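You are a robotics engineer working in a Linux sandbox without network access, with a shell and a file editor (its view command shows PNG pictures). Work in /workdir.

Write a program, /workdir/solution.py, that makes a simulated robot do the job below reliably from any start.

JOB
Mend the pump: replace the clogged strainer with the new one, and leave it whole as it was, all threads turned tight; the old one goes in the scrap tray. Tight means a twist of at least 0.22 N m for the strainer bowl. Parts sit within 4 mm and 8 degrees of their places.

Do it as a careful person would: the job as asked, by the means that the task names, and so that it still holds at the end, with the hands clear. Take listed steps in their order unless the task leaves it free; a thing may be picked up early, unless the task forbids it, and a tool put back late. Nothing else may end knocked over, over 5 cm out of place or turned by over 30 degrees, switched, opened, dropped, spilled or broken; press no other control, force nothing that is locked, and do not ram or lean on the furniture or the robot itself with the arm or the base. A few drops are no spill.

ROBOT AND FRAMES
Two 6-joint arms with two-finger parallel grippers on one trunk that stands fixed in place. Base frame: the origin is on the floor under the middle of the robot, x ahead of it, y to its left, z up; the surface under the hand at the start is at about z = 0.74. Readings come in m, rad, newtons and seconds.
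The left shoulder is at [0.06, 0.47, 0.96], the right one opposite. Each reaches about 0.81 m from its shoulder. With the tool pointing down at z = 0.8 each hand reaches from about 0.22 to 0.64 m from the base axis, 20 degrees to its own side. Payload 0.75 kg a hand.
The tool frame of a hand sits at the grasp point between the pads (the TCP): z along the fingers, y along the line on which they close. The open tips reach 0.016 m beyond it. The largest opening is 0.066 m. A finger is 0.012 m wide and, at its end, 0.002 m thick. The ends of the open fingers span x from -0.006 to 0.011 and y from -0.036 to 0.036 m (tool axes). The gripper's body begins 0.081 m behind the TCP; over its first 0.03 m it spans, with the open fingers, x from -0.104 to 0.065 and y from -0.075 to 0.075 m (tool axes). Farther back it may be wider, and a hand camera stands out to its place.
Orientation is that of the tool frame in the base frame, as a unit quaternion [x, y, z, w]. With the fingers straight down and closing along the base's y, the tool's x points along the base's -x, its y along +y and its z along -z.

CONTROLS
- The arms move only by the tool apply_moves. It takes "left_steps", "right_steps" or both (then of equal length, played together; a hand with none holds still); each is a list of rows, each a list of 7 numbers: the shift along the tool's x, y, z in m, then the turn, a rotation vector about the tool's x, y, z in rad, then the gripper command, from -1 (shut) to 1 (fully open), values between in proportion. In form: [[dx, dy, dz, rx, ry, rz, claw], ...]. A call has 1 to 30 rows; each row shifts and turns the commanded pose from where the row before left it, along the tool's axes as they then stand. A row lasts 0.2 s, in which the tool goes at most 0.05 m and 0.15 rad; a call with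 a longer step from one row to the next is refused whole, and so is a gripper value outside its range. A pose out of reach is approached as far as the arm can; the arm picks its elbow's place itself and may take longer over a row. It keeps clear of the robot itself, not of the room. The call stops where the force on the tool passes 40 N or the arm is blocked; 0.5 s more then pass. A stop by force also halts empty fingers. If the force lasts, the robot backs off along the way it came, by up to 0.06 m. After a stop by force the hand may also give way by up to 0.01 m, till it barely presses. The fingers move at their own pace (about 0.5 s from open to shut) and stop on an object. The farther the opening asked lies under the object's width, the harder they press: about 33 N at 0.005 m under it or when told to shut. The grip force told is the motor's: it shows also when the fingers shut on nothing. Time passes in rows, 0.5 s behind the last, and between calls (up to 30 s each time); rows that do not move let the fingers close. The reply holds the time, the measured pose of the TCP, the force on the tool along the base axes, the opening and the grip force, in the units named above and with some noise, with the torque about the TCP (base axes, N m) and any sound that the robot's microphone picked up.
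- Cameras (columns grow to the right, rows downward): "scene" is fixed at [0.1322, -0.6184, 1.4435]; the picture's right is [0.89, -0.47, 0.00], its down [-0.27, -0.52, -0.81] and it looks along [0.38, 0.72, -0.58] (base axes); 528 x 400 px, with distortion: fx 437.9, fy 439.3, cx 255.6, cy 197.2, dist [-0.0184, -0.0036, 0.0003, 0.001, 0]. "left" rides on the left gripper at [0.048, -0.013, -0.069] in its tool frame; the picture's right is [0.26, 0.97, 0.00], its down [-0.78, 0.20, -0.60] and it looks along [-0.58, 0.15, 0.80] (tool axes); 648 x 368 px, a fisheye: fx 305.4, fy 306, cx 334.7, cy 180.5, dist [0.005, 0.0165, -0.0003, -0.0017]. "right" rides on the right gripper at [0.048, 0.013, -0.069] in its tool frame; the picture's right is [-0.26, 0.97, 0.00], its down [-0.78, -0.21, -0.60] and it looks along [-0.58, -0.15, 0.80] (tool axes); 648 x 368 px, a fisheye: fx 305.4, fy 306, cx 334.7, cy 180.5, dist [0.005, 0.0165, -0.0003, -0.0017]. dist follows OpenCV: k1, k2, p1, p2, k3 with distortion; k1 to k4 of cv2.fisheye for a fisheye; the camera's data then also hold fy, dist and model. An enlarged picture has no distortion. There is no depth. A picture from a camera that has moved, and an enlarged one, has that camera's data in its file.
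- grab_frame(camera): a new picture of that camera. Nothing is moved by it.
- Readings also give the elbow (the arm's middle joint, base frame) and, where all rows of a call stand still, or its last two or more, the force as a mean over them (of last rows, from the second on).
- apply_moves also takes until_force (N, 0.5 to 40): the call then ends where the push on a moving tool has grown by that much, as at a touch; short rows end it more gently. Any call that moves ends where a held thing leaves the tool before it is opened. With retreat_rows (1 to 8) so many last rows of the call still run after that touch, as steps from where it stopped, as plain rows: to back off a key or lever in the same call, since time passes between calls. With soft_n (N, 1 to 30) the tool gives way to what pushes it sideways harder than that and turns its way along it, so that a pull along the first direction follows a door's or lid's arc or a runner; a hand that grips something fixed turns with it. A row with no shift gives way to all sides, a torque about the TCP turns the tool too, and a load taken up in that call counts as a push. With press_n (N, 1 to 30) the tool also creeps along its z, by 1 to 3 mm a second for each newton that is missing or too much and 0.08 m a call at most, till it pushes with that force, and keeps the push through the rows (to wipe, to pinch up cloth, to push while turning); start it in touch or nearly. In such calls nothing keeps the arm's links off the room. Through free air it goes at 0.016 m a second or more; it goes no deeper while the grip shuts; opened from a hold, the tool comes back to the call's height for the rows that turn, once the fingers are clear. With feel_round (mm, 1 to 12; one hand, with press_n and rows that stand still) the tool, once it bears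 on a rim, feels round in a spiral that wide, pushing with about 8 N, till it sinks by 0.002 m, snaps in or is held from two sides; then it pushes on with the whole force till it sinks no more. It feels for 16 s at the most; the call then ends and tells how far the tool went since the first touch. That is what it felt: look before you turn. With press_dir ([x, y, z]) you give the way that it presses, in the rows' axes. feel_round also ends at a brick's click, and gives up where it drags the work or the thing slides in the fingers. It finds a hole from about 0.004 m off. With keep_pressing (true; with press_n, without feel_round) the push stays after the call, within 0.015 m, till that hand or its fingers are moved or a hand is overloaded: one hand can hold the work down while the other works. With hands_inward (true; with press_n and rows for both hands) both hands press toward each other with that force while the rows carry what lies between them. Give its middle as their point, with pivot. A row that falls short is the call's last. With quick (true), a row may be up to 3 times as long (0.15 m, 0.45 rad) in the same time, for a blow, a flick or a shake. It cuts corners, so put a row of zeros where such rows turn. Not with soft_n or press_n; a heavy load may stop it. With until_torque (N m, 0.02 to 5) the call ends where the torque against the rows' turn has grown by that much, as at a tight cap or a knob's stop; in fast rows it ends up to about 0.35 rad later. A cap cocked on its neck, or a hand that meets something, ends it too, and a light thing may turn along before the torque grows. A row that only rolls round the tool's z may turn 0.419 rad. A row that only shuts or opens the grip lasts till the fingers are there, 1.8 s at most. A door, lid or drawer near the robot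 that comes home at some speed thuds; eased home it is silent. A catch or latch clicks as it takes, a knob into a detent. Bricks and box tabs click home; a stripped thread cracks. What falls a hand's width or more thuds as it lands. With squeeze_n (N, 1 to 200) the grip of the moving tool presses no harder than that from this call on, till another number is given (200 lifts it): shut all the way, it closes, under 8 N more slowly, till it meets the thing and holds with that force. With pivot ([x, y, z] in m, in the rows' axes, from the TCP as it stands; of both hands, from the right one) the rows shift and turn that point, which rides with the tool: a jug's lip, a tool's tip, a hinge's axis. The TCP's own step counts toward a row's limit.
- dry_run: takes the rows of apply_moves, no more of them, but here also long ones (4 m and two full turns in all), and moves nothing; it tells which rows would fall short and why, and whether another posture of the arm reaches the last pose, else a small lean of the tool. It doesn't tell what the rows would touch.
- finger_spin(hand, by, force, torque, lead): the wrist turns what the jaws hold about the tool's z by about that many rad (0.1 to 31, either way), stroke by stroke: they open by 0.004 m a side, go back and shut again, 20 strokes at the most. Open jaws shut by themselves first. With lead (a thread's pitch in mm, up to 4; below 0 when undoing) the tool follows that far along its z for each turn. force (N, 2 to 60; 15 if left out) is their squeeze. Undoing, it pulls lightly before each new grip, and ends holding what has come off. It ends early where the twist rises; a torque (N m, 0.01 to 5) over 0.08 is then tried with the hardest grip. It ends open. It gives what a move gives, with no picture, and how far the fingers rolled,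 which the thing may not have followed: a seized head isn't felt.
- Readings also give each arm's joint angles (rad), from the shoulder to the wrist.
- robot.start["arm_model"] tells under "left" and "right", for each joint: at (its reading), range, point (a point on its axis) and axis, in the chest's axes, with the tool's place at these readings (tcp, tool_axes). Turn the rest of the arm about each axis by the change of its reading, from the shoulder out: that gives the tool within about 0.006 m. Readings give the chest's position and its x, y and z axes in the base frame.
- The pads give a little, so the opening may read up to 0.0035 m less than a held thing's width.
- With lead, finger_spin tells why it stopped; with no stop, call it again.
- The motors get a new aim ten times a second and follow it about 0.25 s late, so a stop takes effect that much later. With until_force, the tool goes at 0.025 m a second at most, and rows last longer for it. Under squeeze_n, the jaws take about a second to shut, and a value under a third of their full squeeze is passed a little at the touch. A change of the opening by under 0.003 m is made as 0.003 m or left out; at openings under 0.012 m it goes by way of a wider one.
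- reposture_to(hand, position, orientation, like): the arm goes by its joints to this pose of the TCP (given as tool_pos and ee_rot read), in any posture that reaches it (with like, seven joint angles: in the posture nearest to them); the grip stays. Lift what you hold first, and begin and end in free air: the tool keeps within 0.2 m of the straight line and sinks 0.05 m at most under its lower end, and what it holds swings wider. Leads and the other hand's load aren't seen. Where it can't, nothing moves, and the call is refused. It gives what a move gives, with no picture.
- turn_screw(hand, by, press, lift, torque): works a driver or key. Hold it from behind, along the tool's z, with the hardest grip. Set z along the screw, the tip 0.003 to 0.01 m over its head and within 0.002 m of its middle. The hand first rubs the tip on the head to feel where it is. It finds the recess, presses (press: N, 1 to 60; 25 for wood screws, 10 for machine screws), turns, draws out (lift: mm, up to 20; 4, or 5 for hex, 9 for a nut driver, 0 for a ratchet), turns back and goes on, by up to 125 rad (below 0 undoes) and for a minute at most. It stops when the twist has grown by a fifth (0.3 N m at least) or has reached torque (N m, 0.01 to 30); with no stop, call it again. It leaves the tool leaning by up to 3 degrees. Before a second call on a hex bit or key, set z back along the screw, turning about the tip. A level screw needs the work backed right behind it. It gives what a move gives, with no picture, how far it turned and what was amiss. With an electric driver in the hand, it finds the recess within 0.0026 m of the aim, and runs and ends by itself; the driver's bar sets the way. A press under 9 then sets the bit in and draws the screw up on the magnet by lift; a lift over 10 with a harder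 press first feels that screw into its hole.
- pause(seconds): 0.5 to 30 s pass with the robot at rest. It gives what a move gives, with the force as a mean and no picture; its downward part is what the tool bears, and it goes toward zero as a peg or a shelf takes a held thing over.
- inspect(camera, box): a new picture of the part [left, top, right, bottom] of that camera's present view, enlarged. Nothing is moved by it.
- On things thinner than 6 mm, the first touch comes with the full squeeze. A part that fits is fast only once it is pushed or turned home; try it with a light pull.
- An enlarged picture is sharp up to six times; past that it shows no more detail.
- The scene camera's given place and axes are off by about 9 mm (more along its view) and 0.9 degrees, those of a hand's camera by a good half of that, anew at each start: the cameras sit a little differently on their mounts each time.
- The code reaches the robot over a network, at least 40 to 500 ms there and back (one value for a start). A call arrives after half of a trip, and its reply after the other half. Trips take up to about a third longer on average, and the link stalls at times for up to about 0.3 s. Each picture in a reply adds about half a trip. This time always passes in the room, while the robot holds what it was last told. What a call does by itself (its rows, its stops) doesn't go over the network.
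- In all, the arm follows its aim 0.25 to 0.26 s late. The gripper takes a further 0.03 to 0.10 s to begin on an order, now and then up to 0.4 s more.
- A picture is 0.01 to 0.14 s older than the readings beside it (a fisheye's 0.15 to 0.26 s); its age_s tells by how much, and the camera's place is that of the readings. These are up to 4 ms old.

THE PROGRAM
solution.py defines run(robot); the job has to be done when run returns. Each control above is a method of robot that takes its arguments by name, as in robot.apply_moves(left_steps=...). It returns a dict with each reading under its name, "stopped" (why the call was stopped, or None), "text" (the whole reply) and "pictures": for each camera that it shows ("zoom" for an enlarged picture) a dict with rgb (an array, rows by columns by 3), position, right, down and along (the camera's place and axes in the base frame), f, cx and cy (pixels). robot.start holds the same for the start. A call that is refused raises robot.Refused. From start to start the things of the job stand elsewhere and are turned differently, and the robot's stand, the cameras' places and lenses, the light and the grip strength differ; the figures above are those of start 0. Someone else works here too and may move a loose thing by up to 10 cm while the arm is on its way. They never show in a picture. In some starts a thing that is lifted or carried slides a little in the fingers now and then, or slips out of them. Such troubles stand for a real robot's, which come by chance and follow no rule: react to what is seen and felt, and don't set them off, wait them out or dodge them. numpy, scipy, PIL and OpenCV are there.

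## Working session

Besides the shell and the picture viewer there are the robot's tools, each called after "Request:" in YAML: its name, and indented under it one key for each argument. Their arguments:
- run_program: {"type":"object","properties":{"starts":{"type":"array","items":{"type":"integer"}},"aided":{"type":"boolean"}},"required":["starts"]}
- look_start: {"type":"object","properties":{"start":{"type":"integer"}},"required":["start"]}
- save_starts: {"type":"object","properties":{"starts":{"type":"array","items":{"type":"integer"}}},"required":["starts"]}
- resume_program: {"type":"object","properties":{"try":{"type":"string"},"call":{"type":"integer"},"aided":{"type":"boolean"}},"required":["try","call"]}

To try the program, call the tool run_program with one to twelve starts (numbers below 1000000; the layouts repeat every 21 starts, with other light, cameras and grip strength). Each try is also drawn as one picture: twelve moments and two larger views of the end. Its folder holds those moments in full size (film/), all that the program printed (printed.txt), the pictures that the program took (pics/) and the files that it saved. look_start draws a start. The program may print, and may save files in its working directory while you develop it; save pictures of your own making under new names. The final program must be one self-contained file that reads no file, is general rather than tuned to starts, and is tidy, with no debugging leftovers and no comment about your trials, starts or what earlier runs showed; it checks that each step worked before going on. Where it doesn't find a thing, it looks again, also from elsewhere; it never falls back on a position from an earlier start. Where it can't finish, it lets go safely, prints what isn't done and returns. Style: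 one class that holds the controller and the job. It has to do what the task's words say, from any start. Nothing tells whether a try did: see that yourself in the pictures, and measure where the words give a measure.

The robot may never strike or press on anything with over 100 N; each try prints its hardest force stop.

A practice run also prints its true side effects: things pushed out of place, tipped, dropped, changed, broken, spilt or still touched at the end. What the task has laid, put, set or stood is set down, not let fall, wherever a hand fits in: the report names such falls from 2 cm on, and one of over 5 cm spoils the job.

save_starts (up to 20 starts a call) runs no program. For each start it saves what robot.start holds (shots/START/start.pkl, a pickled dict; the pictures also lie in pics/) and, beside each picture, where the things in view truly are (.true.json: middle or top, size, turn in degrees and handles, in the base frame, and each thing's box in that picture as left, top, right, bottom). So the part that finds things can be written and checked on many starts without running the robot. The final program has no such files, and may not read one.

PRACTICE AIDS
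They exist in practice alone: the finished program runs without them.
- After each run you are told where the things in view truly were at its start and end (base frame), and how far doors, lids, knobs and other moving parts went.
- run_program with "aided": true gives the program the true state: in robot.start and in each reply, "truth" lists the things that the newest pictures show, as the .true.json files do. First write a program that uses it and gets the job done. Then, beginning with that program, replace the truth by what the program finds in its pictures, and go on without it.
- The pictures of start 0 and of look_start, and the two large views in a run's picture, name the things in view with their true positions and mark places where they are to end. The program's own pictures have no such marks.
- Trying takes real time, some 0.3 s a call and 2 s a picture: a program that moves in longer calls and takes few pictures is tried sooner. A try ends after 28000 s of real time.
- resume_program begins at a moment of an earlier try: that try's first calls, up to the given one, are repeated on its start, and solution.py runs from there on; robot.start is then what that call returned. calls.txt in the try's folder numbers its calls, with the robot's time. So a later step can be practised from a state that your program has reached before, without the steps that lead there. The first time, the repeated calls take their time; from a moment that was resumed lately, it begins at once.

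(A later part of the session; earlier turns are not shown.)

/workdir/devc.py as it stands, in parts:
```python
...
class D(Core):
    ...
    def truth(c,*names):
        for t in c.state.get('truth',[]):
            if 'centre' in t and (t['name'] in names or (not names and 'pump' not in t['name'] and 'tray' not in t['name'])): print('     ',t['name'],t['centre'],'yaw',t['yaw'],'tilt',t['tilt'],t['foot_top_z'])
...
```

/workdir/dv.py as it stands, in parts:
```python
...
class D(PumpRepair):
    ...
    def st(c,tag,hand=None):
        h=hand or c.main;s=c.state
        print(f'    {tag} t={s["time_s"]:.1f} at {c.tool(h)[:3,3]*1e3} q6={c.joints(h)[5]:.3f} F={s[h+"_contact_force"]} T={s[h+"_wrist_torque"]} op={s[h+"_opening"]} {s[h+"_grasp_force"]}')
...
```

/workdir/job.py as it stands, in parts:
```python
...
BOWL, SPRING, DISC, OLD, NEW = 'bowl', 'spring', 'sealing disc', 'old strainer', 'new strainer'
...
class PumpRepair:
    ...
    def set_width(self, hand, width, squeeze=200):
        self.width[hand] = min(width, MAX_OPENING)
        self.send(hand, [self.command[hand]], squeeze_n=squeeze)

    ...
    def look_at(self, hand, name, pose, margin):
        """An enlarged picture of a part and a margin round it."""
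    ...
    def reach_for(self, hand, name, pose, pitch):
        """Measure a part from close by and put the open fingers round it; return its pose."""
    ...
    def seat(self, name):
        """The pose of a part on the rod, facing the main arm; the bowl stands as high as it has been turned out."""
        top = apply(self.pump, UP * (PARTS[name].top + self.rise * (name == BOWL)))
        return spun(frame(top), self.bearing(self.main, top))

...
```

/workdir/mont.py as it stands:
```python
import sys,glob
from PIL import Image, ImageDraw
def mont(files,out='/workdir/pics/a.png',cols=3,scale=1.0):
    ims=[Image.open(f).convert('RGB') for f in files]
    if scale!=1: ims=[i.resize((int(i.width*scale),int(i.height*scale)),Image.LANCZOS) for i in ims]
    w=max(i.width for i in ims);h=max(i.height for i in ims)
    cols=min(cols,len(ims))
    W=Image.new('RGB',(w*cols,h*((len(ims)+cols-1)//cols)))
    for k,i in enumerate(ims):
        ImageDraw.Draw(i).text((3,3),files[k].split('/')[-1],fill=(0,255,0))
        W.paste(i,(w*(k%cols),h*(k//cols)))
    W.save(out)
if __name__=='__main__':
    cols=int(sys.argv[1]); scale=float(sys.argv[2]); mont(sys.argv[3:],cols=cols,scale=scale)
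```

```bash
cd /workdir && cat dv.py dev_all.py sm.sh ed.py build.py t15.py; cat t16.py | head -40; cat solution.py | head -50; ls runs | tail -20; df -h . | tail -1
```

```text
import sys,pickle,copy,time,traceback
sys.path.insert(0,'/workdir')
import job
from job import *
np.set_printoptions(precision=2,suppress=True,linewidth=200)
TRUE={BOWL:'strainer bowl',DISC:'sealing disc',OLD:'clogged strainer',NEW:'new strainer',SPRING:'spring'}
class Spy:
    def __init__(s,robot,start=None):
        s.r=robot;s.start=start or robot.start;s.n=0;s.truth={};s.Refused=robot.Refused;s.t=0
    def __getattr__(s,k):
        def f(**a):
            s.n+=1
            r=getattr(s.r,k)(**a);s.t=r.get('time_s',s.t)
            for t in r.get('truth',[]): s.truth[t['name']]=t
            txt=[l for l in r['text'].split('\n') if any(w in l.lower() for w in('sound','heard','stopp','left the','leaves','slip','short'))]
            if r.get('stopped') or txt: print(f'  !! call {s.n} t={s.t} {k}',' | '.join(txt)[:200] or r['stopped'][:200])
            return r
        return f
KEYS=['offsets','command','mount','camera','width','table','table_tint','bare','pump','tray','main','where','fitted','held','busy']
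class D(PumpRepair):
    verbose=True
    def __init__(c,robot,resume=None):
        now=robot.start;c.log=[];c.nf=0
        start=pickle.load(open(f'/workdir/runs/{resume}/start.pkl','rb')) if resume else now
        pickle.dump(dict(start),open('start.pkl','wb'))
        PumpRepair.__init__(c,Spy(robot,start))
        if resume:
            c.state.update(now)
            log=pickle.load(open(f'/workdir/runs/{resume}/log.pkl','rb'))
            e=min(reversed(log),key=lambda e:abs(e[0]-now['time_s']));print('resume',e[0],now['time_s'],e[2])
            c.robot.n=e[1]
            for k,v in pickle.loads(e[3]).items(): setattr(c,k,v)
            c.log=[x for x in log if x[0]<=e[0]]
    def mark(c,tag):
        c.log.append((c.state['time_s'],c.robot.n,tag,pickle.dumps({k:v for k,v in vars(c).items() if k not in('robot','state','log','nf')})))
        pickle.dump(c.log,open('log.pkl','wb'))
        print(f'[{c.robot.n}] t={c.state["time_s"]:.0f} {tag}')
    def fit(c,view,name,pose,reach,spread):
        r=PumpRepair.fit(c,view,name,pose,reach,spread);f=r[0]
        l=np.linalg.inv(view.tool)@f;d=np.linalg.inv(pose)@f
        t=c.robot.truth.get(TRUE[name]);ts=''
        if t: ts=f" true{((f[:3,3]-np.r_[t['centre'][:2],t['foot_top_z'][1]])*1e3).round(1)} tilt {t['tilt']}"
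        print(f'    fit#{c.nf} {name} q={r[1]:.2f} c={r[2]:.2f} d={(d[:3,3]*1e3).round(1)} {np.degrees(d[:2,2]).round(1)}{ts}')
        im=view.rgb.copy()
        for p in c.trace(view,name,f)[1]:
            if np.abs(p).max()<5000: cv2.circle(im,tuple(np.round(p*16).astype(int)),28,(0,255,0),-1,cv2.LINE_AA,4)
        cv2.imwrite(f'fit{c.nf:02d}.jpg',cv2.resize(im[...,::-1],(324,324),interpolation=cv2.INTER_AREA))
        pickle.dump((c.pack(view),name,pose,reach,spread,r,t),open(f'fit{c.nf:02d}.pkl','wb'));c.nf+=1
        return r
    def pack(c,view):
        v=copy.copy(view);v.cache={};v.rgb=cv2.imencode('.jpg',view.rgb,[1,96,cv2.IMWRITE_JPEG_SAMPLING_FACTOR,cv2.IMWRITE_JPEG_SAMPLING_FACTOR_444])[1];return v
    def best_top(c,views,name,heights,grid=GRID):
        r=PumpRepair.best_top(c,views,name,heights,grid);print(f'    top {name} {r[0]*1e3} {r[1]:.2f} n={len(views)}')
        if len(views)<10: pickle.dump(([c.pack(v) for v in views],name,heights,grid[0,0],r,dict(c.robot.truth)),open(f'top{c.robot.n}.pkl','wb'))
        return r
    def top_view(c,views):
        pickle.dump((dict(c.robot.start),[c.pack(v) for v in views],c.offsets,c.camera,c.mount,c.robot.truth),open('survey.pkl','wb'))
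        return PumpRepair.top_view(c,views)
    def calibrate(c,hand,views):
        PumpRepair.calibrate(c,hand,views);print('  cal',hand,np.degrees(c.offsets[hand]),c.camera[hand][:3,3]*1e3,c.mount[hand][:3,3]*1e3)
    def st(c,tag,hand=None):
        h=hand or c.main;s=c.state
        print(f'    {tag} t={s["time_s"]:.1f} at {c.tool(h)[:3,3]*1e3} q6={c.joints(h)[5]:.3f} F={s[h+"_contact_force"]} T={s[h+"_wrist_torque"]} op={s[h+"_opening"]} {s[h+"_grasp_force"]}')
    def move(c,hand,*goals,**k):
        r=PumpRepair.move(c,hand,*goals,**k)
        e=(c.tool(hand)[:3,3]-goals[-1][:3,3])*1e3
        if np.abs(e[:2]).max()>3 or abs(e[2])>5: print(f'      move err {e} F={c.state[hand+"_contact_force"]}')
        return r
    def turn_bowl(c,angle,lift):
        r=PumpRepair.turn_bowl(c,angle,lift);c.tw=getattr(c,'tw',[])+[f'{r:.2f}/{(c.tool(c.main)-c.on_cap(c.wound))[2,3]*1e3:.0f}'];return r
    def flush(c):
        print('    tw',' '.join(getattr(c,'tw',[])));c.tw=[]
    def unscrew(c):
        try: return PumpRepair.unscrew(c)
        finally: c.flush()
    def screw_down(c):
        try: return PumpRepair.screw_down(c)
        finally: c.flush()
def wrap(n):
    f=getattr(D,n)
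    def g(c,*a,**k):
        c.mark(n+' '+' '.join(str(x) if not isinstance(x,np.ndarray) else str((x[:3,3] if x.ndim==2 else x).round(3).tolist()) for x in a if not isinstance(x,list)))
        return f(c,*a,**k)
    setattr(D,n,g)
for n in ['set_aside','scrap','refit','pick','put','slide_on','tighten','locate','locate_tray','back_off']:
    if hasattr(D,n): wrap(n)
def scene(c,p,r=0.1,names=('strainer bowl','paint feed pump')):
    s=c.robot.start['pictures']['scene'];l=np.c_[s['right'],s['down'],s['along']].T@(np.array(p)-s['position'])
    u=l[:2]/l[2]*s['f']+[s['cx'],s['cy']];k=r/l[2]*s['f']
    c.robot.inspect(camera='scene',box=[int(x) for x in(max(0,u[0]-k),max(0,u[1]-k),u[0]+k,u[1]+k)])
    print('      ',[(n,t['centre'],t['yaw'],t['tilt']) for n in names for t in [c.robot.truth[n]]])
import sys,io,contextlib
sys.path.insert(0,'/workdir')
from dv import *
def run(robot):
    out=open('log.txt','w')
    with contextlib.redirect_stdout(out):
        c=D(robot)
        try: c.run()
        except Exception: traceback.print_exc(file=sys.stdout)
        print('END',c.todo)
    out.close()
    print(''.join(l[:170] for l in open('log.txt') if l.startswith(('  !!','Try','The','END','Run','Not')) or 'Error' in l)[-900:])
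#!/bin/bash
# short summary of runs
for d in "$@"; do echo "== $d"; grep -v "^    fit#\|^    top \|^  cal\|^\[\|^    tw\|^  File\|^    [a-z~^ ]" $d/log.txt | cut -c1-200 | head -${N:-14}; done
def sub(f,a,b,n=1):
    s=open(f).read(); assert s.count(a)>=1,(f,a); open(f,'w').write(s.replace(a,b) if n==0 else s.replace(a,b,n))
def cut(f,a,b,new):
    s=open(f).read(); i=s.index(a); j=s.index(b,i) if b else len(s); open(f,'w').write(s[:i]+new+s[j:])
H,M,P,B,MAP,FIT,PLAN,FIND,F,J=['src/'+n+'.py' for n in '00_head 10_motion 20_pictures 30_bench 31_map 40_fit 50_plan 55_find 60_hands 70_job'.split()]
import glob
open('/workdir/job.py','w').write(''.join(open(f).read() for f in sorted(glob.glob('/workdir/src/*.py'))))
from dv import *
import glob,time
def loaddrop(f):
    vs,name,last,truth,st=pickle.load(open(f,'rb'))
    for v in vs: v.rgb=cv2.imdecode(v.rgb,1)
    c=PumpRepair.__new__(PumpRepair);vars(c).update(st);return c,vs,name,last,truth
def cases():
    for f in sorted(glob.glob('runs/*/drop_*.pkl')): yield (f,*loaddrop(f))
    log=pickle.load(open('runs/028_start6/log.pkl','rb'));c=PumpRepair.__new__(PumpRepair);vars(c).update(pickle.loads(log[-1][3]))
    vs,name,_,g0,_,truth=pickle.load(open(sorted(glob.glob('runs/028_start6/top*.pkl'))[-1],'rb'))
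    for v in vs: v.rgb=cv2.imdecode(v.rgb,1)
    yield 'nat6',c,vs,name,np.r_[g0+0.14,0],truth
if __name__=='__main__':
  for f,c,vs,name,last,truth in cases():
    t=truth[TRUE[name]];print(f,t['centre'],t['tilt'])
    for nm in {name,SPRING}:
        if TRUE[nm] not in truth: continue
        c.where={}
        t0=time.time();p,s=c.best_lying(vs,nm,last,0.15);t1=time.time()
        top,s2=c.best_top(vs,nm,[PARTS[nm].height],c.patch(last,0.14,0.001))
        print(f'   {nm:13} lying {s:.2f}',(middle_of(nm,p)-truth[TRUE[nm]]['centre'])*1e3,f'{np.degrees(np.arctan2(p[1,2],p[0,2])):.0f} ({t1-t0:.0f}s) stand {s2:.2f}',(top-truth[TRUE[nm]]['centre'])[:2]*1e3,truth[TRUE[nm]]['tilt'])
from t15 import *
ims=[]
for f in ('runs/029_start5/drop_spr.pkl','runs/030_start11/drop_spr.pkl'):
    c,vs,name,last,truth=loaddrop(f);p=np.array(truth['spring']['centre'])+[-0.008,0,0]
    for v in vs:
        u=c.project(v,p).astype(int);im=np.pad(v.rgb,((40,40),(40,40),(0,0)))[u[1]:u[1]+80,u[0]:u[0]+80]
        ims.append(cv2.resize(im[...,::-1],(200,200),interpolation=cv2.INTER_CUBIC))
    for bands in ([0.001,0.023],[0.001,0.005,0.009,0.0125,0.016,0.0195,0.023]):
      for rad in (0.0116,0.011):
        PARTS[SPRING].bands=[(d,rad) for d in bands];PARTS[SPRING].walls=[(0.003,0.022,rad)]
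        q,s=c.best_lying(vs,name,p,0.012);q2,s2=c.best_lying(vs,name,last,0.15);print(len(bands),rad,round(s,2),(middle_of(name,q)-p)*1e3,round(s2,2),(middle_of(name,q2)-p)*1e3)
cv2.imwrite('pics/a.png',np.hstack(ims))
import sys,io,contextlib
sys.path.insert(0,'/workdir')
from dv import *
def run(robot):
    c=D(robot,open('/workdir/which').read().strip());rng=np.random.default_rng(int(c.state['time_s']));out=[]
    for name in (NEW,SPRING,DISC,BOWL):
      try:
        c.take(name);h=c.held.hand;p=PARTS[name]
        spot=c.free_spot(name,[(h,0.0)])
        tool=c.facing(h,name,spot,0.0)@frame([0,0,0.09],turn(UP*rng.uniform(-1,1))@turn([0,-0.6 if name!=DISC else -0.9,0]))@np.linalg.inv(c.held.grip)
        c.travel(h,c.within_reach(h,tool));c.let_go(h);c.robot.pause(seconds=3)
        last=np.r_[c.tool(h)[:2,3],c.table+0.03];c.where[name]=frame(last)
        views=[c.overview(h,last,v) for v in (0,0.8,-0.8)]
        t=c.robot.truth[TRUE[name]];print(name,last,t['centre'],t['tilt'],t['yaw'])
        pickle.dump(([c.pack(v) for v in views],name,last,dict(c.robot.truth),{k:v for k,v in vars(c).items() if k not in('robot','state','log')}),open(f'drop_{name[:3]}.pkl','wb'))
        c.where[name]=frame(np.r_[t['centre'][:2],0.79]);c.mark('dropped '+name)
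      except Exception as e: print(name,'failed',e)
021_start1
022_start1
023_start1
024_start1
025_start1
026_start0
027_start0
027_start2
027_start3
027_start4
028_start10
028_start11
028_start12
028_start5
028_start6
028_start7
028_start8
028_start9
029_start5
030_start11
/dev/vda        252G  3.3G   78G   4% /
```

```bash
cd /workdir && cp solution.py dev_drop.py && python3 build.py && cp job.py solution.py && python3 -c "import job"
```

```text
(no output)
```

Request:
run_program:
  starts: [13]

```text
start 13: the program ran to its end; ended at 1217 s after 498 calls; force stops 0; side effects: none; picture: runs/031_start13/film.png
truly, at the start (base frame, m): new strainer middle [0.51, 0.038, 0.775], turned -177.0 degrees; sealing disc middle [0.42, 0.3, 0.885], turned -90.0 degrees; strainer bowl middle [0.42, 0.3, 0.86], turned -90.0 degrees; clogged strainer middle [0.42, 0.3, 0.844], turned -90.0 degrees; scrap top [0.349, -0.077, 0.744], turned -60.0 degrees; paint feed pump middle [0.497, 0.415, 0.835], turned -90.0 degrees
truly, at the end (base frame, m): new strainer middle [0.42, 0.3, 0.844], turned -96.0 degrees; sealing disc middle [0.419, 0.3, 0.885], turned -97.0 degrees; strainer bowl middle [0.42, 0.3, 0.86], turned -32.0 degrees; clogged strainer middle [0.35, -0.082, 0.779], turned 59.0 degrees; scrap top [0.349, -0.077, 0.744], turned -60.0 degrees; paint feed pump middle [0.497, 0.415, 0.835], turned -90.0 degrees
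Trying again: the new strainer did not go home on the rod.
Trying again: the bowl did not go home on the rod.
The bowl was turned with 0.63 N m and stands 0.1 mm over its seat.
```

View /workdir/runs/031_start13/film.png

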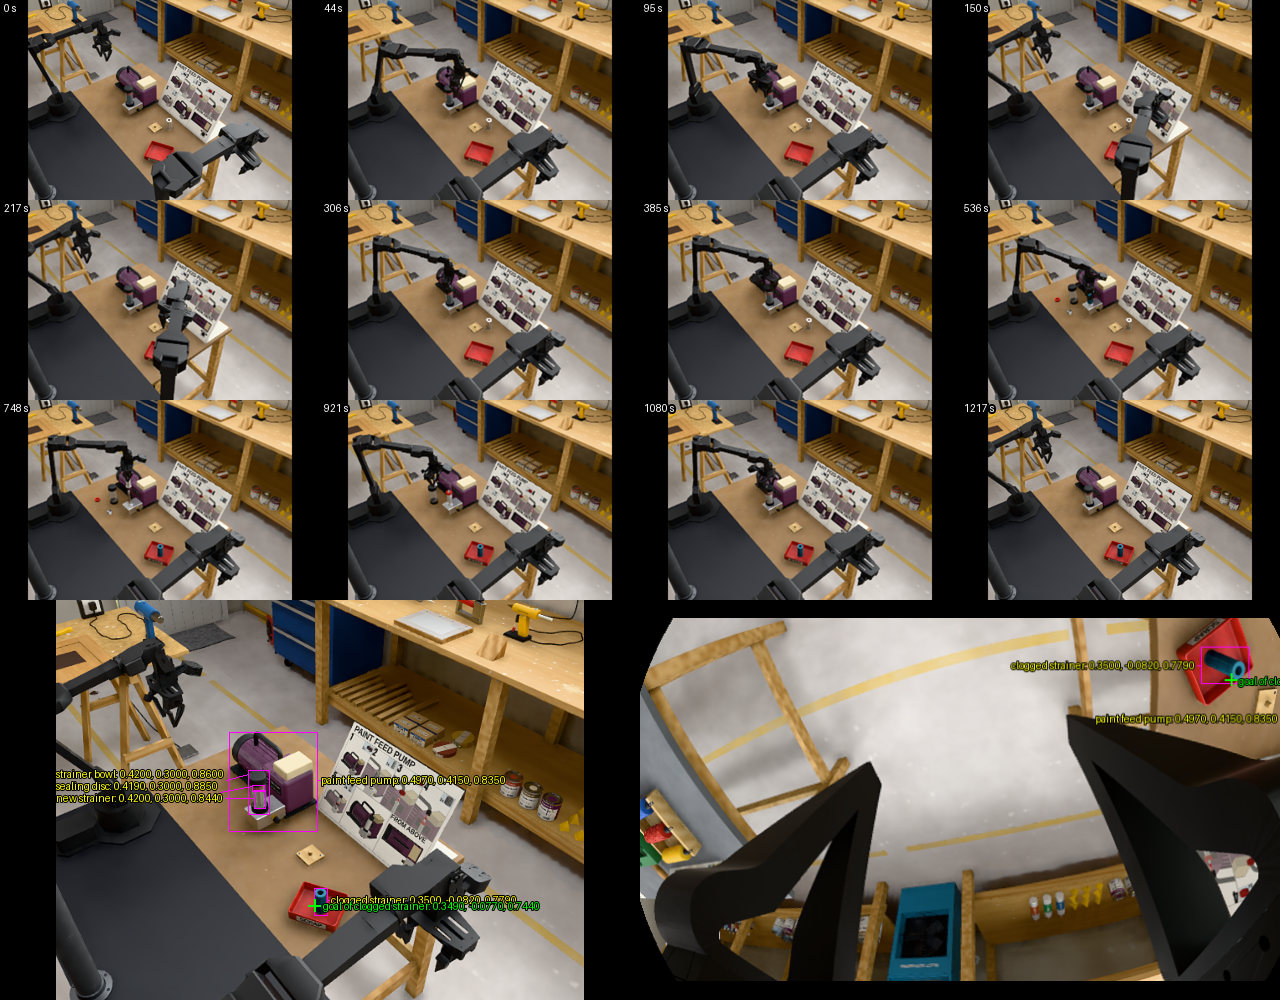

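```bash
cd /workdir && cp dev_all.py solution.py && grep -h "^    top " runs/02[78]_*/log.txt | grep "n=1$" | awk '{print $2, $(NF-1)}' | sort | awk '{a[$1]=a[$1]" "$2} END{for(k in a) print k, a[k]}'; cat runs/028_start5/log.txt | cut -c1-170 | head -70
```

```text
sealing  0.82 0.83 0.83 0.84 0.85 0.85 0.86
new  0.88 0.90 0.90 0.91 0.91 0.91 0.92 0.92 0.92 0.92
old  0.40 0.40 0.40 0.42 0.85 0.86 0.86 0.87 0.87 0.90
spring  0.65 0.65 0.78 0.78 0.80 0.80 0.81 0.82
bowl  0.69 0.70 0.70 0.71 0.72 0.73 0.75 0.76
  cal left [ 0.63  0.07 -0.14 -1.49  2.24 -2.04] [ 49.08 -11.51 -62.75] [ 47.87 -11.85 -69.11]
  cal right [-0.6   0.05 -0.4   1.4  -0.52 -3.81] [ 55.04  15.81 -79.69] [ 47.54  13.05 -67.72]
    top new strainer [416.  62. 810.] 0.71 n=24
[88] t=237 set_aside bowl
    fit#0 bowl q=0.84 c=0.97 d=[-2.9 -1.   1.7] [0. 0.] true[-7.   1.   1.7] tilt 0
    tw -0.06/1 -0.00/1 0.10/0 0.05/0 0.03/-0 -0.04/0 -0.05/1 0.01/0 0.06/1 0.02/0 0.09/0 -0.06/0 0.05/1 0.05/1 0.09/1 0.03/1 0.01/-0 0.04/1 0.01/1 0.08/1 -0.03/0 0.10/0 0
[147] t=438 put [0.384, 0.328, 0.869] bench
    fit#1 bowl q=0.95 c=0.97 d=[ 0.3  0.2 -0.7] [-0.3 -0.1] true[-7.9  1.2  0.9] tilt 1
    fit#2 bowl q=0.91 c=0.97 d=[-1.5  0.5  1.1] [0. 0.] true[-6.8  1.3  1.1] tilt 0
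[159] t=460 set_aside spring
    fit#3 spring q=0.75 c=0.59 d=[ 0.1  0.  -0.7] [-0.  0.] true[-6.9  0.9  1. ] tilt 0
[167] t=479 put [0.368, 0.44, 0.764] bench
    fit#4 spring q=0.88 c=0.40 d=[ 1.4  0.9 -3.7] [ 0.3 -0. ] true[-6.1  2.6 -3.4] tilt 0
      move err [-3.64 -0.56 -1.82] F=[-4.6, 0.9, -4.3]
    fit#5 spring q=0.76 c=0.63 d=[-0.   0.6 -4.1] [-0. -0.] true[-6.5  2.4 -4.1] tilt 0
[179] t=506 set_aside sealing disc
    fit#6 sealing disc q=0.86 c=0.79 d=[ 0.1  0.8 -0.2] [-0.  0.] true[-6.4  0.5  1.5] tilt 0
[187] t=532 put [0.288, 0.232, 0.752] bench
    fit#7 sealing disc q=0.99 c=0.89 d=[ 0.4  0.  -0.4] [-0.3 -0. ] true[-7.6  1.   1. ] tilt 0
    fit#8 sealing disc q=0.99 c=0.97 d=[ 0.5 -0.6  1.5] [-0.  0.] true[-7.1  1.3  1.5] tilt 0
[199] t=554 scrap old strainer
    fit#9 old strainer q=0.77 c=0.73 d=[-0.1 -1.  -0.4] [-0.  0.] true[-7.1  0.9  1.2] tilt 0
[206] t=575 put [0.304, 0.056, 0.81] bench
    fit#10 old strainer q=0.99 c=0.96 d=[-0.   0.7  0.5] [-0.3  0. ] true[-8.1  1.4  2.5] tilt 0
    fit#11 old strainer q=0.96 c=0.97 d=[2.4 0.4 2. ] [-0.  0.] true[-7.4  1.1  2. ] tilt 0
[218] t=598 locate old strainer right
    top old strainer [316.6   54.12 810.  ] 0.85 n=1
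[226] t=629 pick old strainer right 0.0
    fit#12 old strainer q=0.99 c=0.97 d=[0.3 0.1 1.4] [-0.  0.] true[3.7 1.4 1.4] tilt 0
[233] t=647 put [0.4, -0.152, 0.814] red
    fit#13 old strainer q=0.98 c=0.95 d=[-0.3  1.2  0.7] [-0.3  0.5] true[3.3 1.4 0.8] tilt 1
    fit#14 old strainer q=0.95 c=0.97 d=[0.4 0.8 1.5] [-0.  0.] true[3.8 0.8 1.5] tilt 0
[245] t=671 refit new strainer
[245] t=671 locate new strainer left
    top new strainer [415.  62. 810.] 0.91 n=1
[251] t=698 pick new strainer left 0.0
    fit#15 new strainer q=0.99 c=0.97 d=[-0.2 -0.5  2.1] [-0. -0.] true[-7.5 -0.2  2.1] tilt 0
[257] t=712 slide_on new strainer
    fit#16 new strainer q=0.37 c=0.96 d=[-0.2  1.2  1.1] [-0.7 -0.3] true[-8.3  0.7  2.1] tilt 1
    fit#17 new strainer q=0.42 c=0.52 d=[-1.9  0.5  0.1] [-1.6 -0.3] true[-9.9  1.3  2.6] tilt 0
    fit#18 new strainer q=0.74 c=0.79 d=[ 0.9 -0.   0.3] [-0.  0.] true[-7.4  1.3  1.5] tilt 0
[279] t=757 refit sealing disc
[279] t=757 locate sealing disc left
    top sealing disc [288.9  231.26 752.  ] 0.83 n=1
[283] t=767 pick sealing disc left 0.0
    fit#19 sealing disc q=1.00 c=0.97 d=[-0.7 -0.8  1.7] [-0.  0.] true[-7.2  1.3  1.7] tilt 0
[289] t=782 slide_on sealing disc
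    fit#20 sealing disc q=0.99 c=0.61 d=[ 1.5 -0.1  0.4] [-0.5 -0. ] true[-7.   0.7  1.7] tilt 1
    fit#21 sealing disc q=0.85 c=0.55 d=[ 0.1 -0.  -0.1] [ 0.2 -0. ] true[-6.6  1.4  1.3] tilt 0
    fit#22 sealing disc q=0.86 c=0.77 d=[ 0.7 -0.3  0.5] [-0. -0.] true[-6.7  1.2  1.6] tilt 0
[305] t=811 refit spring
[305] t=811 locate spring left
    top spring [367.48 438.38 764.  ] 0.82 n=1
[309] t=823 pick spring left 0.0
    fit#23 spring q=0.86 c=0.54 d=[-0.3  0.2  0.3] [0. 0.] true[-6.9  0.3  0.3] tilt 0
[320] t=847 slide_on spring
    fit#24 spring q=0.85 c=0.65 d=[ 0.5 -0.2 -0.5] [0.6 0. ] true[-6.2  0.7 -0.1] tilt 1
    fit#25 spring q=0.93 c=0.65 d=[ 0.3  0.1 -0.3] [-0.3 -0. ] true[-6.3  1.5  0.1] tilt 1
    fit#26 spring q=0.75 c=0.61 d=[-1.7 -0.1  0.2] [ 0. -0.] true[-7.5  1.8  1.4] tilt 0
[335] t=880 refit bowl
[335] t=880 locate bowl left
    top bowl [384.17 329.3  869.  ] 0.75 n=1
[338] t=888 pick bowl left 0.0
    fit#27 bowl q=0.96 c=0.97 d=[-0.9 -0.9  1.1] [0. 0.] true[-7.1  1.2  1.1] tilt 0
[347] t=907 slide_on bowl
    fit#28 bowl q=0.97 c=0.97 d=[0.2 0.2 0.2] [-0.1  0. ] true[-6.9  1.4  1.5] tilt 0
    fit#29 bowl q=0.96 c=0.97 d=[ 0.3 -0.  -0.1] [0.5 0.2] true[-7.1  1.3  2.1] tilt 0
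    fit#30 bowl q=0.93 c=0.97 d=[-0.5 -0.3  0.4] [-0.  0.] true[-7.7  0.9  1.7] tilt 0
[374] t=964 tighten bowl
    fit#31 bowl q=0.95 c=0.97 d=[-0.1 -0.1  0.5] [-0.  0.] true[-7.2  0.9  1.8] tilt 0
```

Request:
run_program:
  starts: [13,14,15,7]
  aided: true

```text
start 13: the program ran to its end; ended at 1444 s after 586 calls; force stops 1, the hardest at 40 N; side effects: none; picture: runs/032_start13/film.png
truly, at the start (base frame, m): new strainer middle [0.51, 0.038, 0.775], turned -177.0 degrees; sealing disc middle [0.42, 0.3, 0.885], turned -90.0 degrees; strainer bowl middle [0.42, 0.3, 0.86], turned -90.0 degrees; clogged strainer middle [0.42, 0.3, 0.844], turned -90.0 degrees; scrap top [0.349, -0.077, 0.744], turned -60.0 degrees; paint feed pump middle [0.497, 0.415, 0.835], turned -90.0 degrees
truly, at the end (base frame, m): new strainer middle [0.421, 0.3, 0.844], turned -94.0 degrees; sealing disc middle [0.421, 0.3, 0.885], turned -81.0 degrees; strainer bowl middle [0.42, 0.3, 0.86], turned -26.0 degrees; clogged strainer middle [0.349, -0.081, 0.779], turned -30.0 degrees; scrap top [0.349, -0.077, 0.744], turned -60.0 degrees; paint feed pump middle [0.497, 0.415, 0.835], turned -90.0 degrees
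Trying again: the fingers missed the spring.
Trying again: the old strainer could not be passed on.
Trying again: the sealing disc is not where it should be.
  !! call 439 t=1110.1 apply_moves stopped in row 1 (left hand): the force on the tool passed its limit at 40 N (the readings are from after the stop); the commanded poseTrying again: the fingers missed the spring.
Trying again: the bowl did not go home on the rod.
The bowl was turned with 0.55 N m and stands 0.0 mm over its seat.
END []

start 14: the program ran to its end; ended at 1067 s after 443 calls; force stops 0; side effects: none; picture: runs/032_start14/film.png
truly, at the start (base frame, m): new strainer middle [0.347, 0.026, 0.775], turned 44.0 degrees; sealing disc middle [0.47, 0.15, 0.885], turned -90.0 degrees; strainer bowl middle [0.47, 0.15, 0.86], turned -90.0 degrees; clogged strainer middle [0.47, 0.15, 0.844], turned -90.0 degrees; scrap top [0.492, -0.194, 0.744], turned -67.0 degrees; paint feed pump middle [0.547, 0.265, 0.835], turned -90.0 degrees; scrap tray middle [0.492, -0.194, 0.755], turned -67.0 degrees
truly, at the end (base frame, m): new strainer middle [0.471, 0.15, 0.844], turned 68.0 degrees; sealing disc middle [0.47, 0.15, 0.885], turned -87.0 degrees; strainer bowl middle [0.47, 0.15, 0.86], turned -25.0 degrees; clogged strainer middle [0.494, -0.198, 0.779], turned -161.0 degrees; scrap top [0.492, -0.194, 0.744], turned -67.0 degrees
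The bowl was turned with 0.43 N m and stands 0.5 mm over its seat.
END []

start 15: the program ran to its end; ended at 531 s after 202 calls; force stops 0; side effects: none; picture: runs/032_start15/film.png
truly, at the start (base frame, m): new strainer middle [0.573, -0.126, 0.775], turned -29.0 degrees; sealing disc middle [0.47, 0.15, 0.885], turned -90.0 degrees; strainer bowl middle [0.47, 0.15, 0.86], turned -90.0 degrees; clogged strainer middle [0.47, 0.15, 0.844], turned -90.0 degrees; scrap top [0.378, -0.168, 0.744], turned -55.0 degrees; scrap tray middle [0.378, -0.168, 0.755], turned -55.0 degrees; paint feed pump middle [0.547, 0.265, 0.835], turned -90.0 degrees
truly, at the end (base frame, m): new strainer middle [0.573, -0.126, 0.775], turned -29.0 degrees; sealing disc middle [0.47, 0.151, 0.885], turned -82.0 degrees; spring middle [0.47, 0.152, 0.903], turned -85.0 degrees; strainer bowl middle [0.436, 0.279, 0.804], turned -18.0 degrees; clogged strainer middle [0.47, 0.15, 0.844], turned -90.0 degrees; scrap top [0.378, -0.168, 0.744], turned -55.0 degrees; paint feed pump middle [0.547, 0.265, 0.835], turned -90.0 degrees; scrap tray middle [0.378, -0.168, 0.755], turned -55.0 degrees; pump leaflet middle [0.717, -0.119, 0.873], turned -92.0 degrees
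Trying again: the fingers missed the spring.
Trying again: the fingers missed the spring.
Trying again: the fingers missed the spring.
Trying again: the fingers missed the spring.
    raise RuntimeError(f'the fingers missed the {name}')
RuntimeError: the fingers missed the spring
END [('set_aside', 'spring'), ('set_aside', 'sealing disc'), ('scrap', 'old strainer'), ('refit', 'new strainer'), ('refit', 'sealing disc'), ('refit', 'spring'), ('refit

start 7: the program ran to its end; ended at 1085 s after 459 calls; force stops 0; side effects: none; picture: runs/032_start7/film.png
truly, at the start (base frame, m): new strainer middle [0.286, 0.097, 0.775], turned 47.0 degrees; sealing disc middle [0.368, 0.156, 0.885], turned -45.0 degrees; strainer bowl middle [0.368, 0.156, 0.86], turned -45.0 degrees; clogged strainer middle [0.368, 0.156, 0.844], turned -45.0 degrees; scrap top [0.61, -0.087, 0.744], turned -71.0 degrees; paint feed pump middle [0.341, 0.291, 0.835], turned -45.0 degrees
truly, at the end (base frame, m): new strainer middle [0.368, 0.156, 0.844], turned 91.0 degrees; sealing disc middle [0.368, 0.156, 0.885], turned -40.0 degrees; strainer bowl middle [0.368, 0.156, 0.86], turned -12.0 degrees; clogged strainer middle [0.621, -0.099, 0.779], turned -61.0 degrees; scrap top [0.61, -0.087, 0.744], turned -71.0 degrees; paint feed pump middle [0.341, 0.291, 0.835], turned -45.0 degrees
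Trying again: the bowl did not go home on the rod.
The bowl was turned with 0.42 N m and stands 0.6 mm over its seat.
END []
```

```bash
cd /workdir && grep -v "^  cal\|^    tw" runs/032_start13/log.txt | cut -c1-190 | sed -n 1,125p
```

```text
    top new strainer [510.  38. 810.] 0.83 n=24
[86] t=218 set_aside bowl
    fit#0 bowl q=0.97 c=0.97 d=[ 0.5  1.1 -2.4] [ 0. -0.] true[ 0.9  0.7 -2.4] tilt 0
[144] t=408 put [0.384, 0.44, 0.869] bench
    fit#1 bowl q=0.99 c=0.97 d=[-0.3  1.1  0.7] [-0.3  0.2] true[-0.3  1.4 -2.1] tilt 1
    fit#2 bowl q=0.86 c=0.97 d=[ 0.2  0.2 -2.1] [-0. -0.] true[ 0.2  1.1 -2.1] tilt 0
[156] t=429 set_aside spring
    fit#3 spring q=0.84 c=0.66 d=[-0.2  0.1 -0.7] [-0.  0.] true[ 0.8  0.9 -3. ] tilt 0
Trying again: the fingers missed the spring.
[165] t=448 back_off 
[167] t=451 set_aside spring
    fit#4 spring q=0.84 c=0.67 d=[-1.6  1.6 -0.4] [-0. -0.] true[ 1.1  1.8 -2.8] tilt 0
[173] t=462 put [0.304, 0.36, 0.764] bench
    fit#5 spring q=0.89 c=0.64 d=[ 2.8  1.3 -3.1] [0.8 0. ] true[ 1.6 -1.  -5.6] tilt 1
    fit#6 spring q=0.83 c=0.53 d=[-0.6  1.3 -3. ] [-0. -0.] true[ 1.1  0.8 -3. ] tilt 0
[185] t=485 set_aside sealing disc
    fit#7 sealing disc q=0.86 c=0.87 d=[-0.7  0.6 -0.4] [-0. -0.] true[ 1.5  0.5 -2.8] tilt 0
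[196] t=511 put [0.304, 0.52, 0.752] bench
    fit#8 sealing disc q=1.00 c=0.93 d=[0.6 0.8 0.1] [-0.2 -0. ] true[-0.2  1.  -2.1] tilt 1
    fit#9 sealing disc q=1.00 c=0.97 d=[ 2.  -0.3 -2. ] [-0. -0.] true[-1.  1. -2.] tilt 0
[208] t=534 scrap old strainer
    fit#10 old strainer q=0.77 c=0.72 d=[ 0.5 -0.1  0. ] [-0. -0.] true[ 0.9  1.2 -2.8] tilt 0
[216] t=561 put [0.272, 0.072, 0.81] bench
    fit#11 old strainer q=0.97 c=0.96 d=[-0.1  0.9 -0.6] [-0.1 -0.1] true[ 1.5  0.1 -2.8] tilt 1
      move err [ 3.3  -1.47 -0.11] F=[1.5, -0.4, -0.8]
    fit#12 old strainer q=0.88 c=0.97 d=[-3.6  3.2 -2. ] [-0.  0.] true[ 1.8 -0.1 -2. ] tilt 0
[228] t=585 locate old strainer right
    top old strainer [277.75  72.86 810.  ] 0.85 n=1
[236] t=617 pick old strainer left 0.0
    fit#13 old strainer q=0.95 c=0.97 d=[-0.1 -1.3 -2.1] [-0.  0.] true[ 1.7  0.1 -2.1] tilt 0
[250] t=660 put [0.272, 0.072, 0.81] bench
    fit#14 old strainer q=0.98 c=0.96 d=[0.4 0.9 0. ] [-0.1  0.1] true[ 1.9 -0.3 -2.7] tilt 1
      move err [ 3.29 -0.39 -1.17] F=[1.1, -3.6, -0.9]
    fit#15 old strainer q=0.89 c=0.97 d=[-2.7  2.  -2.1] [-0.  0.] true[ 2.4  0.2 -2.1] tilt 0
[261] t=679 locate old strainer right
    top old strainer [276.37  73.24 810.  ] 0.85 n=1
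[269] t=712 pick old strainer left 0.0
    fit#16 old strainer q=0.95 c=0.97 d=[-0.2 -1.3 -2.1] [-0.  0.] true[ 2.3  0.6 -2.1] tilt 0
[283] t=754 put [0.272, 0.072, 0.81] bench
    fit#17 old strainer q=0.98 c=0.96 d=[0.7 1.  0.3] [-0.1  0.3] true[ 1.5 -0.5 -2.3] tilt 1
    fit#18 old strainer q=0.91 c=0.97 d=[-2.7  4.3 -2.2] [-0.  0.] true[ 1.8 -0.5 -2.2] tilt 0
[294] t=772 locate old strainer right
    top old strainer [277.82  71.45 810.  ] 0.85 n=1
[302] t=805 pick old strainer right 0.0
    fit#19 old strainer q=1.00 c=0.97 d=[ 2.   0.5 -2.6] [0. 0.] true[ 3.8  2.3 -2.6] tilt 0
      move err [-2.32 -1.03 -7.08] F=[1.2, 1.5, -4.8]
Trying again: the old strainer could not be passed on.
[311] t=825 back_off 
[312] t=827 scrap old strainer
[312] t=827 put [0.352, -0.08, 0.814] red
    fit#20 old strainer q=1.00 c=0.95 d=[-0.3  0.5  0. ] [-0.2  0.1] true[ 2.   1.5 -2.2] tilt 1
    fit#21 old strainer q=1.00 c=0.97 d=[-0.3  0.9 -2. ] [-0.  0.] true[ 2.1  1.4 -2. ] tilt 0
[324] t=849 refit new strainer
[324] t=849 locate new strainer left
    top new strainer [511.  40. 810.] 0.92 n=1
[331] t=878 pick new strainer left 0.3
    fit#22 new strainer q=0.97 c=0.97 d=[ 1.6  0.3 -2.9] [-0.  0.] true[ 2.5  1.2 -2.9] tilt 0
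[339] t=895 put [0.352, 0.216, 0.81] bench
    fit#23 new strainer q=0.99 c=0.96 d=[-0.1  1.   0.4] [-0.1  0.3] true[ 1.1  0.8 -3.3] tilt 0
    fit#24 new strainer q=1.00 c=0.97 d=[ 2.4 -1.3 -2.4] [-0. -0.] true[ 1.4  0.7 -2.4] tilt 0
[351] t=921 locate new strainer left
    top new strainer [353.4  214.71 810.  ] 0.92 n=1
[355] t=932 pick new strainer left 0.0
    fit#25 new strainer q=0.95 c=0.97 d=[ 0.5  1.1 -2.5] [-0. -0.] true[ 1.6  0.7 -2.5] tilt 0
[365] t=953 slide_on new strainer
    fit#26 new strainer q=0.94 c=0.96 d=[ 0.3  1.1 -0.2] [-0.1  0. ] true[ 0.9  1.4 -2.7] tilt 0
    fit#27 new strainer q=0.70 c=0.39 d=[ 0.1  1.  -0.2] [ 0.5 -0. ] true[ 0.7  0.5 -2.9] tilt 0
    fit#28 new strainer q=0.41 c=0.45 d=[-0.3  1.6 -0. ] [-2.3 -0.1] true[  0.6   1.2 -15.7] tilt 0
    fit#29 new strainer q=0.25 c=0.55 d=[-0.8 -0.4 -4.4] [-1.4 -0. ] true[ -1.4  -0.1 -13.9] tilt 0
    fit#30 new strainer q=0.20 c=0.50 d=[-3.4  0.4  1.5] [2.  0.1] true[-3.   1.5 -8.9] tilt 0
    fit#31 new strainer q=0.75 c=0.80 d=[ 0.9 -0.  -0.1] [-0.  0.] true[ 0.7  0.8 -2.8] tilt 0
[387] t=994 refit sealing disc
[387] t=994 locate sealing disc left
    top sealing disc [305.04 519.04 752.  ] 0.85 n=1
[391] t=1007 pick sealing disc left 0.0
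    fit#32 sealing disc q=0.07 c=0.14 d=[14.3 11.8  2.3] [-0. -0.] true[-21.9 -30.9   2.3] tilt 0
Trying again: the sealing disc is not where it should be.
[394] t=1014 back_off 
[396] t=1018 refit sealing disc
[396] t=1018 locate sealing disc left
    top sealing disc [338.04 564.04 752.  ] 0.84 n=1
[399] t=1025 pick sealing disc left 0.0
    fit#33 sealing disc q=1.00 c=0.97 d=[-0.   1.1 -1.9] [-0. -0.] true[-0.8  1.1 -1.9] tilt 0
      move err [3.15 0.92 0.09] F=[4.9, 1.2, -1.4]
      move err [4.24 1.23 0.03] F=[6.5, 2.6, -0.8]
      move err [3.66 0.79 0.11] F=[3.0, 1.5, -1.3]
      move err [4.03 0.8  0.02] F=[4.7, 1.0, -0.5]
[410] t=1047 slide_on sealing disc
    fit#34 sealing disc q=1.00 c=0.70 d=[-0.1  0.9 -0. ] [-0.2 -0. ] true[ 1.5  0.8 -3.5] tilt 1
    fit#35 sealing disc q=0.83 c=0.57 d=[ 0.1  0.9 -0.1] [ 0.2 -0. ] true[ 0.9  0.8 -3.1] tilt 0
    fit#36 sealing disc q=0.89 c=0.89 d=[ 1.1  0.  -0.3] [-0.  0.] true[ 1.   0.7 -3. ] tilt 0
[426] t=1080 refit spring
[426] t=1080 locate spring left
    top spring [303.13 360.79 764.  ] 0.80 n=1
[429] t=1089 pick spring left 0.0
    fit#37 spring q=0.83 c=0.53 d=[ 0.6  1.8 -3.6] [ 0. -0.] true[ 1.   0.5 -3.6] tilt 0
      move err [ 3.45 -0.29  1.56] F=[-0.7, 0.4, 13.7]
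      move err [4.35 0.02 2.33] F=[4.4, 0.0, 11.4]
      move err [ 5.34 -0.59  2.82] F=[1.7, -1.8, 17.5]
      move err [ 5.36 -0.53  3.09] F=[1.0, 2.5, 12.6]
  !! call 439 t=1110.1 apply_moves stopped in row 1 (left hand): the force on the tool passed its limit at 40 N (the readings are from after the stop); the commanded pose is now the measured
Trying again: the fingers missed the spring.
[441] t=1112 back_off 
[443] t=1116 refit spring
[443] t=1116 locate spring left
    top spring [304.02 360.54 764.  ] 0.84 n=1
[447] t=1125 pick spring left 0.0
    fit#38 spring q=0.75 c=0.53 d=[-0.2  0.9 -2.5] [-0. -0.] true[ 0.8  0.9 -2.5] tilt 0
[455] t=1145 slide_on spring
    fit#39 spring q=0.89 c=0.59 d=[ 1.5  1.2 -1. ] [ 0.1 -0. ] true[ 1.5  0.7 -4. ] tilt 1
    fit#40 spring q=0.98 c=0.53 d=[ 0.2  1.3 -0.3] [-0.6 -0. ] true[ 1.5  1.8 -3.9] tilt 1
    fit#41 spring q=0.78 c=0.64 d=[ 0.8 -0.8 -0.5] [-0. -0.] true[ 1.3  1.1 -3.2] tilt 0
[470] t=1173 refit bowl
[470] t=1173 locate bowl left
    top bowl [384.23 440.09 869.  ] 0.70 n=1
[473] t=1181 pick bowl left 0.0
    fit#42 bowl q=0.88 c=0.97 d=[-0.2  0.1 -1.9] [-0. -0.] true[ 0.1  1.3 -1.9] tilt 0
[480] t=1197 slide_on bowl
    fit#43 bowl q=0.96 c=0.97 d=[-0.4  0.8 -1.2] [-3.1 -0.3] true[ 0.2  1.4 -4. ] tilt 0
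      move err [1.88 0.06 8.05] F=[4.4, -2.6, 11.3]
      move err [ 2.16 -0.52  9.03] F=[-1.8, 1.0, 9.1]
    fit#44 bowl q=0.88 c=0.97 d=[1.3 0.4 0.8] [4.6 0.4] true[ 3.9 -0.5 -4.3] tilt 3
Trying again: the bowl did not go home on the rod.
[493] t=1225 back_off 
[494] t=1228 refit bowl
```

```bash
cd /workdir && grep -v "^  cal\|^    tw" runs/032_start15/log.txt | cut -c1-190 | sed -n 1,25p; grep -n "finger\|opening" runs/032_start15/calls.txt | tail -5; sed -n '160,175p' runs/032_start15/calls.txt | cut -c1-250; echo; grep -v "^  cal\|^    tw" runs/032_start7/log.txt | cut -c1-190 | tail -24
```

```text
    top new strainer [ 576. -122.  810.] 0.76 n=24
[87] t=230 set_aside bowl
    fit#0 bowl q=0.90 c=0.97 d=[ 4.4  3.9 -5.4] [-0.  0.] true[11.8  0.4 -5.4] tilt 0
[145] t=429 put [0.448, 0.28, 0.869] bench
    fit#1 bowl q=0.95 c=0.97 d=[-1.1  0.  -0.2] [-0.9  0.2] true[ 9.5  1.4 -6. ] tilt 1
    fit#2 bowl q=0.81 c=0.97 d=[-1.8 -1.2 -5.2] [-0. -0.] true[ 9.8  0.9 -5.2] tilt 0
[157] t=453 set_aside spring
    fit#3 spring q=0.81 c=0.52 d=[ 0.  -0.1 -0.7] [ 0. -0.] true[11.8  0.3 -6. ] tilt 0
Trying again: the fingers missed the spring.
[163] t=468 back_off 
[165] t=471 set_aside spring
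    fit#4 spring q=0.81 c=0.53 d=[ 0.4  1.1 -0.9] [ 0. -0.] true[11.8  0.1 -6.3] tilt 0
Trying again: the fingers missed the spring.
[171] t=481 back_off 
[173] t=484 set_aside spring
    fit#5 spring q=0.78 c=0.52 d=[ 0.1  1.2 -0.6] [ 0. -0.] true[11.6  0.3 -6. ] tilt 0
Trying again: the fingers missed the spring.
[180] t=495 back_off 
[182] t=498 set_aside spring
    fit#6 spring q=0.78 c=0.51 d=[-0.4  1.6 -0.9] [-0. -0.] true[11.5  1.  -6.3] tilt 0
Trying again: the fingers missed the spring.
[192] t=514 back_off 
[194] t=518 set_aside spring
    fit#7 spring q=0.81 c=0.53 d=[-0.5  1.7 -0.8] [ 0. -0.] true[12.5  0.1 -6.2] tilt 0
Traceback (most recent call last):
160 461.5 s inspect
161 464.4 s apply_moves
162 466.5 s apply_moves
163 467.7 s apply_moves
164 468.6 s apply_moves
165 471.0 s apply_moves
166 472.9 s apply_moves
167 474.2 s pause
168 474.4 s inspect
169 477.5 s apply_moves
170 479.6 s apply_moves
171 480.8 s apply_moves
172 481.7 s apply_moves
173 483.9 s apply_moves
174 485.8 s apply_moves
175 487.1 s pause

    fit#44 bowl q=0.28 c=0.97 d=[-0.1  1.4  9. ] [-2.9 -0.2] true[10.1 -0.5  0.9] tilt 2
    fit#45 bowl q=0.53 c=0.97 d=[0.1 1.1 3.3] [ 2.2 -0.1] true[ 8.5  0.7 -4.7] tilt 2
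Trying again: the bowl did not go home on the rod.
[366] t=874 back_off 
[367] t=876 refit bowl
[367] t=876 slide_on bowl
    fit#46 bowl q=0.79 c=0.97 d=[ 0.3 -0.  -0.5] [0.1 0.1] true[ 7.9  0.4 -0.3] tilt 1
    fit#47 bowl q=0.54 c=0.97 d=[2.9 2.5 4.7] [-0.  -0.2] true[11.5  0.3 -8.1] tilt 1
    fit#48 bowl q=0.37 c=0.97 d=[0.6 0.5 8.5] [-2.7  0. ] true[ 9.7 -0.6  1.4] tilt 1
    fit#49 bowl q=0.67 c=0.97 d=[-3.6  0.7  8.3] [ 5.3 -0. ] true[4.5 4.7 0.5] tilt 1
    fit#50 bowl q=0.96 c=0.97 d=[ 0.4  1.8 -0.1] [ 0.4 -0.1] true[7.7 0.7 0.5] tilt 0
    fit#51 bowl q=0.89 c=0.97 d=[-0.2 -0.6  0.3] [ 0. -0.] true[7.6 0.2 0.4] tilt 0
[393] t=920 tighten bowl
    fit#52 bowl q=0.90 c=0.97 d=[-0.3 -0.1  0.7] [ 0. -0.] true[7.8 0.6 0.8] tilt 0
      move err [ 0.03 -3.14  0.57] F=[1.3, -3.0, -0.8]
      move err [ 0.29 -3.45  0.67] F=[0.8, -4.0, -0.9]
      move err [-0.42 -3.3   0.2 ] F=[3.8, -5.1, 0.9]
      move err [-1.37 -3.66  0.29] F=[3.2, -5.3, -0.5]
      move err [-0.87 -3.14  0.38] F=[2.9, -4.8, 0.3]
      move err [-1.76 -3.28  0.19] F=[-3.3, 0.7, -0.4]
      move err [-1.79 -3.28  0.29] F=[1.5, -3.5, 0.0]
    fit#53 bowl q=0.92 c=0.97 d=[ 0.2 -0.1  0.6] [0. 0.] true[7.9 0.4 0.7] tilt 0
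The bowl was turned with 0.42 N m and stands 0.6 mm over its seat.
END []
```

```bash
cd /workdir && cat > solution.py <<'E'
import sys
sys.path.insert(0,'/workdir')
from dv import *
def run(robot):
    c=D(robot,'032_start15');h=c.main
    p=c.reach_for(h,SPRING,c.seat(SPRING),0.0);c.st('at')
    c.look_at(h,SPRING,p,0.02)
    c.set_width(h,0,20);c.st('closed');print(c.state['text'][:200])
    c.look_at(h,SPRING,p,0.02)
    c.set_width(h,0,20);c.st('closed again')
    c.look_at(h,SPRING,p,0.02);c.st('later')
    print(c.robot.truth['spring'])
E
```

```text
(no output)
```

Request:
resume_program:
  try: "032_start15"
  call: 157
  aided: true

```text
start 15: the program ran to its end; ended at 472 s after 12 calls; force stops 0; side effects: fp seal is still touched; picture: runs/033_start15/film.png
truly, at the start (base frame, m): new strainer middle [0.573, -0.126, 0.775], turned -29.0 degrees; sealing disc middle [0.47, 0.15, 0.885], turned -90.0 degrees; strainer bowl middle [0.47, 0.15, 0.86], turned -90.0 degrees; clogged strainer middle [0.47, 0.15, 0.844], turned -90.0 degrees; scrap top [0.378, -0.168, 0.744], turned -55.0 degrees; scrap tray middle [0.378, -0.168, 0.755], turned -55.0 degrees; paint feed pump middle [0.547, 0.265, 0.835], turned -90.0 degrees
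truly, at the end (base frame, m): new strainer middle [0.573, -0.126, 0.775], turned -29.0 degrees; sealing disc middle [0.47, 0.151, 0.885], turned -89.0 degrees; spring middle [0.471, 0.151, 0.903], turned -89.0 degrees; strainer bowl middle [0.436, 0.279, 0.804], turned -18.0 degrees; clogged strainer middle [0.47, 0.15, 0.844], turned -90.0 degrees; scrap top [0.378, -0.168, 0.744], turned -55.0 degrees; paint feed pump middle [0.547, 0.265, 0.835], turned -90.0 degrees; scrap tray middle [0.378, -0.168, 0.755], turned -55.0 degrees; pump leaflet middle [0.717, -0.119, 0.873], turned -92.0 degrees
resume 452.9 453.2 set_aside spring
    fit#0 spring q=0.87 c=0.55 d=[ 0.   0.1 -0.9] [-0. -0.] true[11.9  0.5 -6.3] tilt 0
    at t=464.3 at [481.9  151.35 902.5 ] q6=0.011 F=[7.6, -6.5, 1.2] T=[0.24, 0.17, 0.0] op=0.0659 0.0
    closed t=468.1 at [482.36 151.49 901.91] q6=0.011 F=[9.8, -7.7, 2.8] T=[0.29, 0.2, 0.01] op=0.0335 19.6
time_s: 468.1
left_tool_pos: [0.4732, 0.1572, 0.9043]
left_ee_rot: [0.293, 0.956, 0.024, -0.019]
left_contact_force: [9.8, -7.7, 2.8]
left_mean force: [8.78, -7.11, 1.94]
left_wrist_torque: [0.29, 0.2
    closed again t=470.7 at [482.13 151.17 902.38] q6=0.011 F=[7.6, -7.7, 2.1] T=[0.29, 0.2, 0.04] op=0.0335 19.4
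    later t=471.9 at [482.13 151.17 902.38] q6=0.011 F=[7.5, -6.7, 1.2] T=[0.25, 0.19, 0.03] op=0.0335 19.2
{'name': 'spring', 'centre': [0.471, 0.151, 0.903], 'size': [0.024, 0.024, 0.024], 'yaw': -89.0, 'tilt': 0, 'foot_top_z': [0.891, 0.915]}
```

```bash
cd /workdir && ls runs/033_start15/pics | head -20; python3 mont.py 4 0.6 $(ls runs/033_start15/pics/*zoom*.png | head -4)
```

```text
195_zoom.json
195_zoom.png
198_zoom.json
198_zoom.png
202_zoom.json
202_zoom.png
205_zoom.json
205_zoom.png
208_zoom.json
208_zoom.png
```

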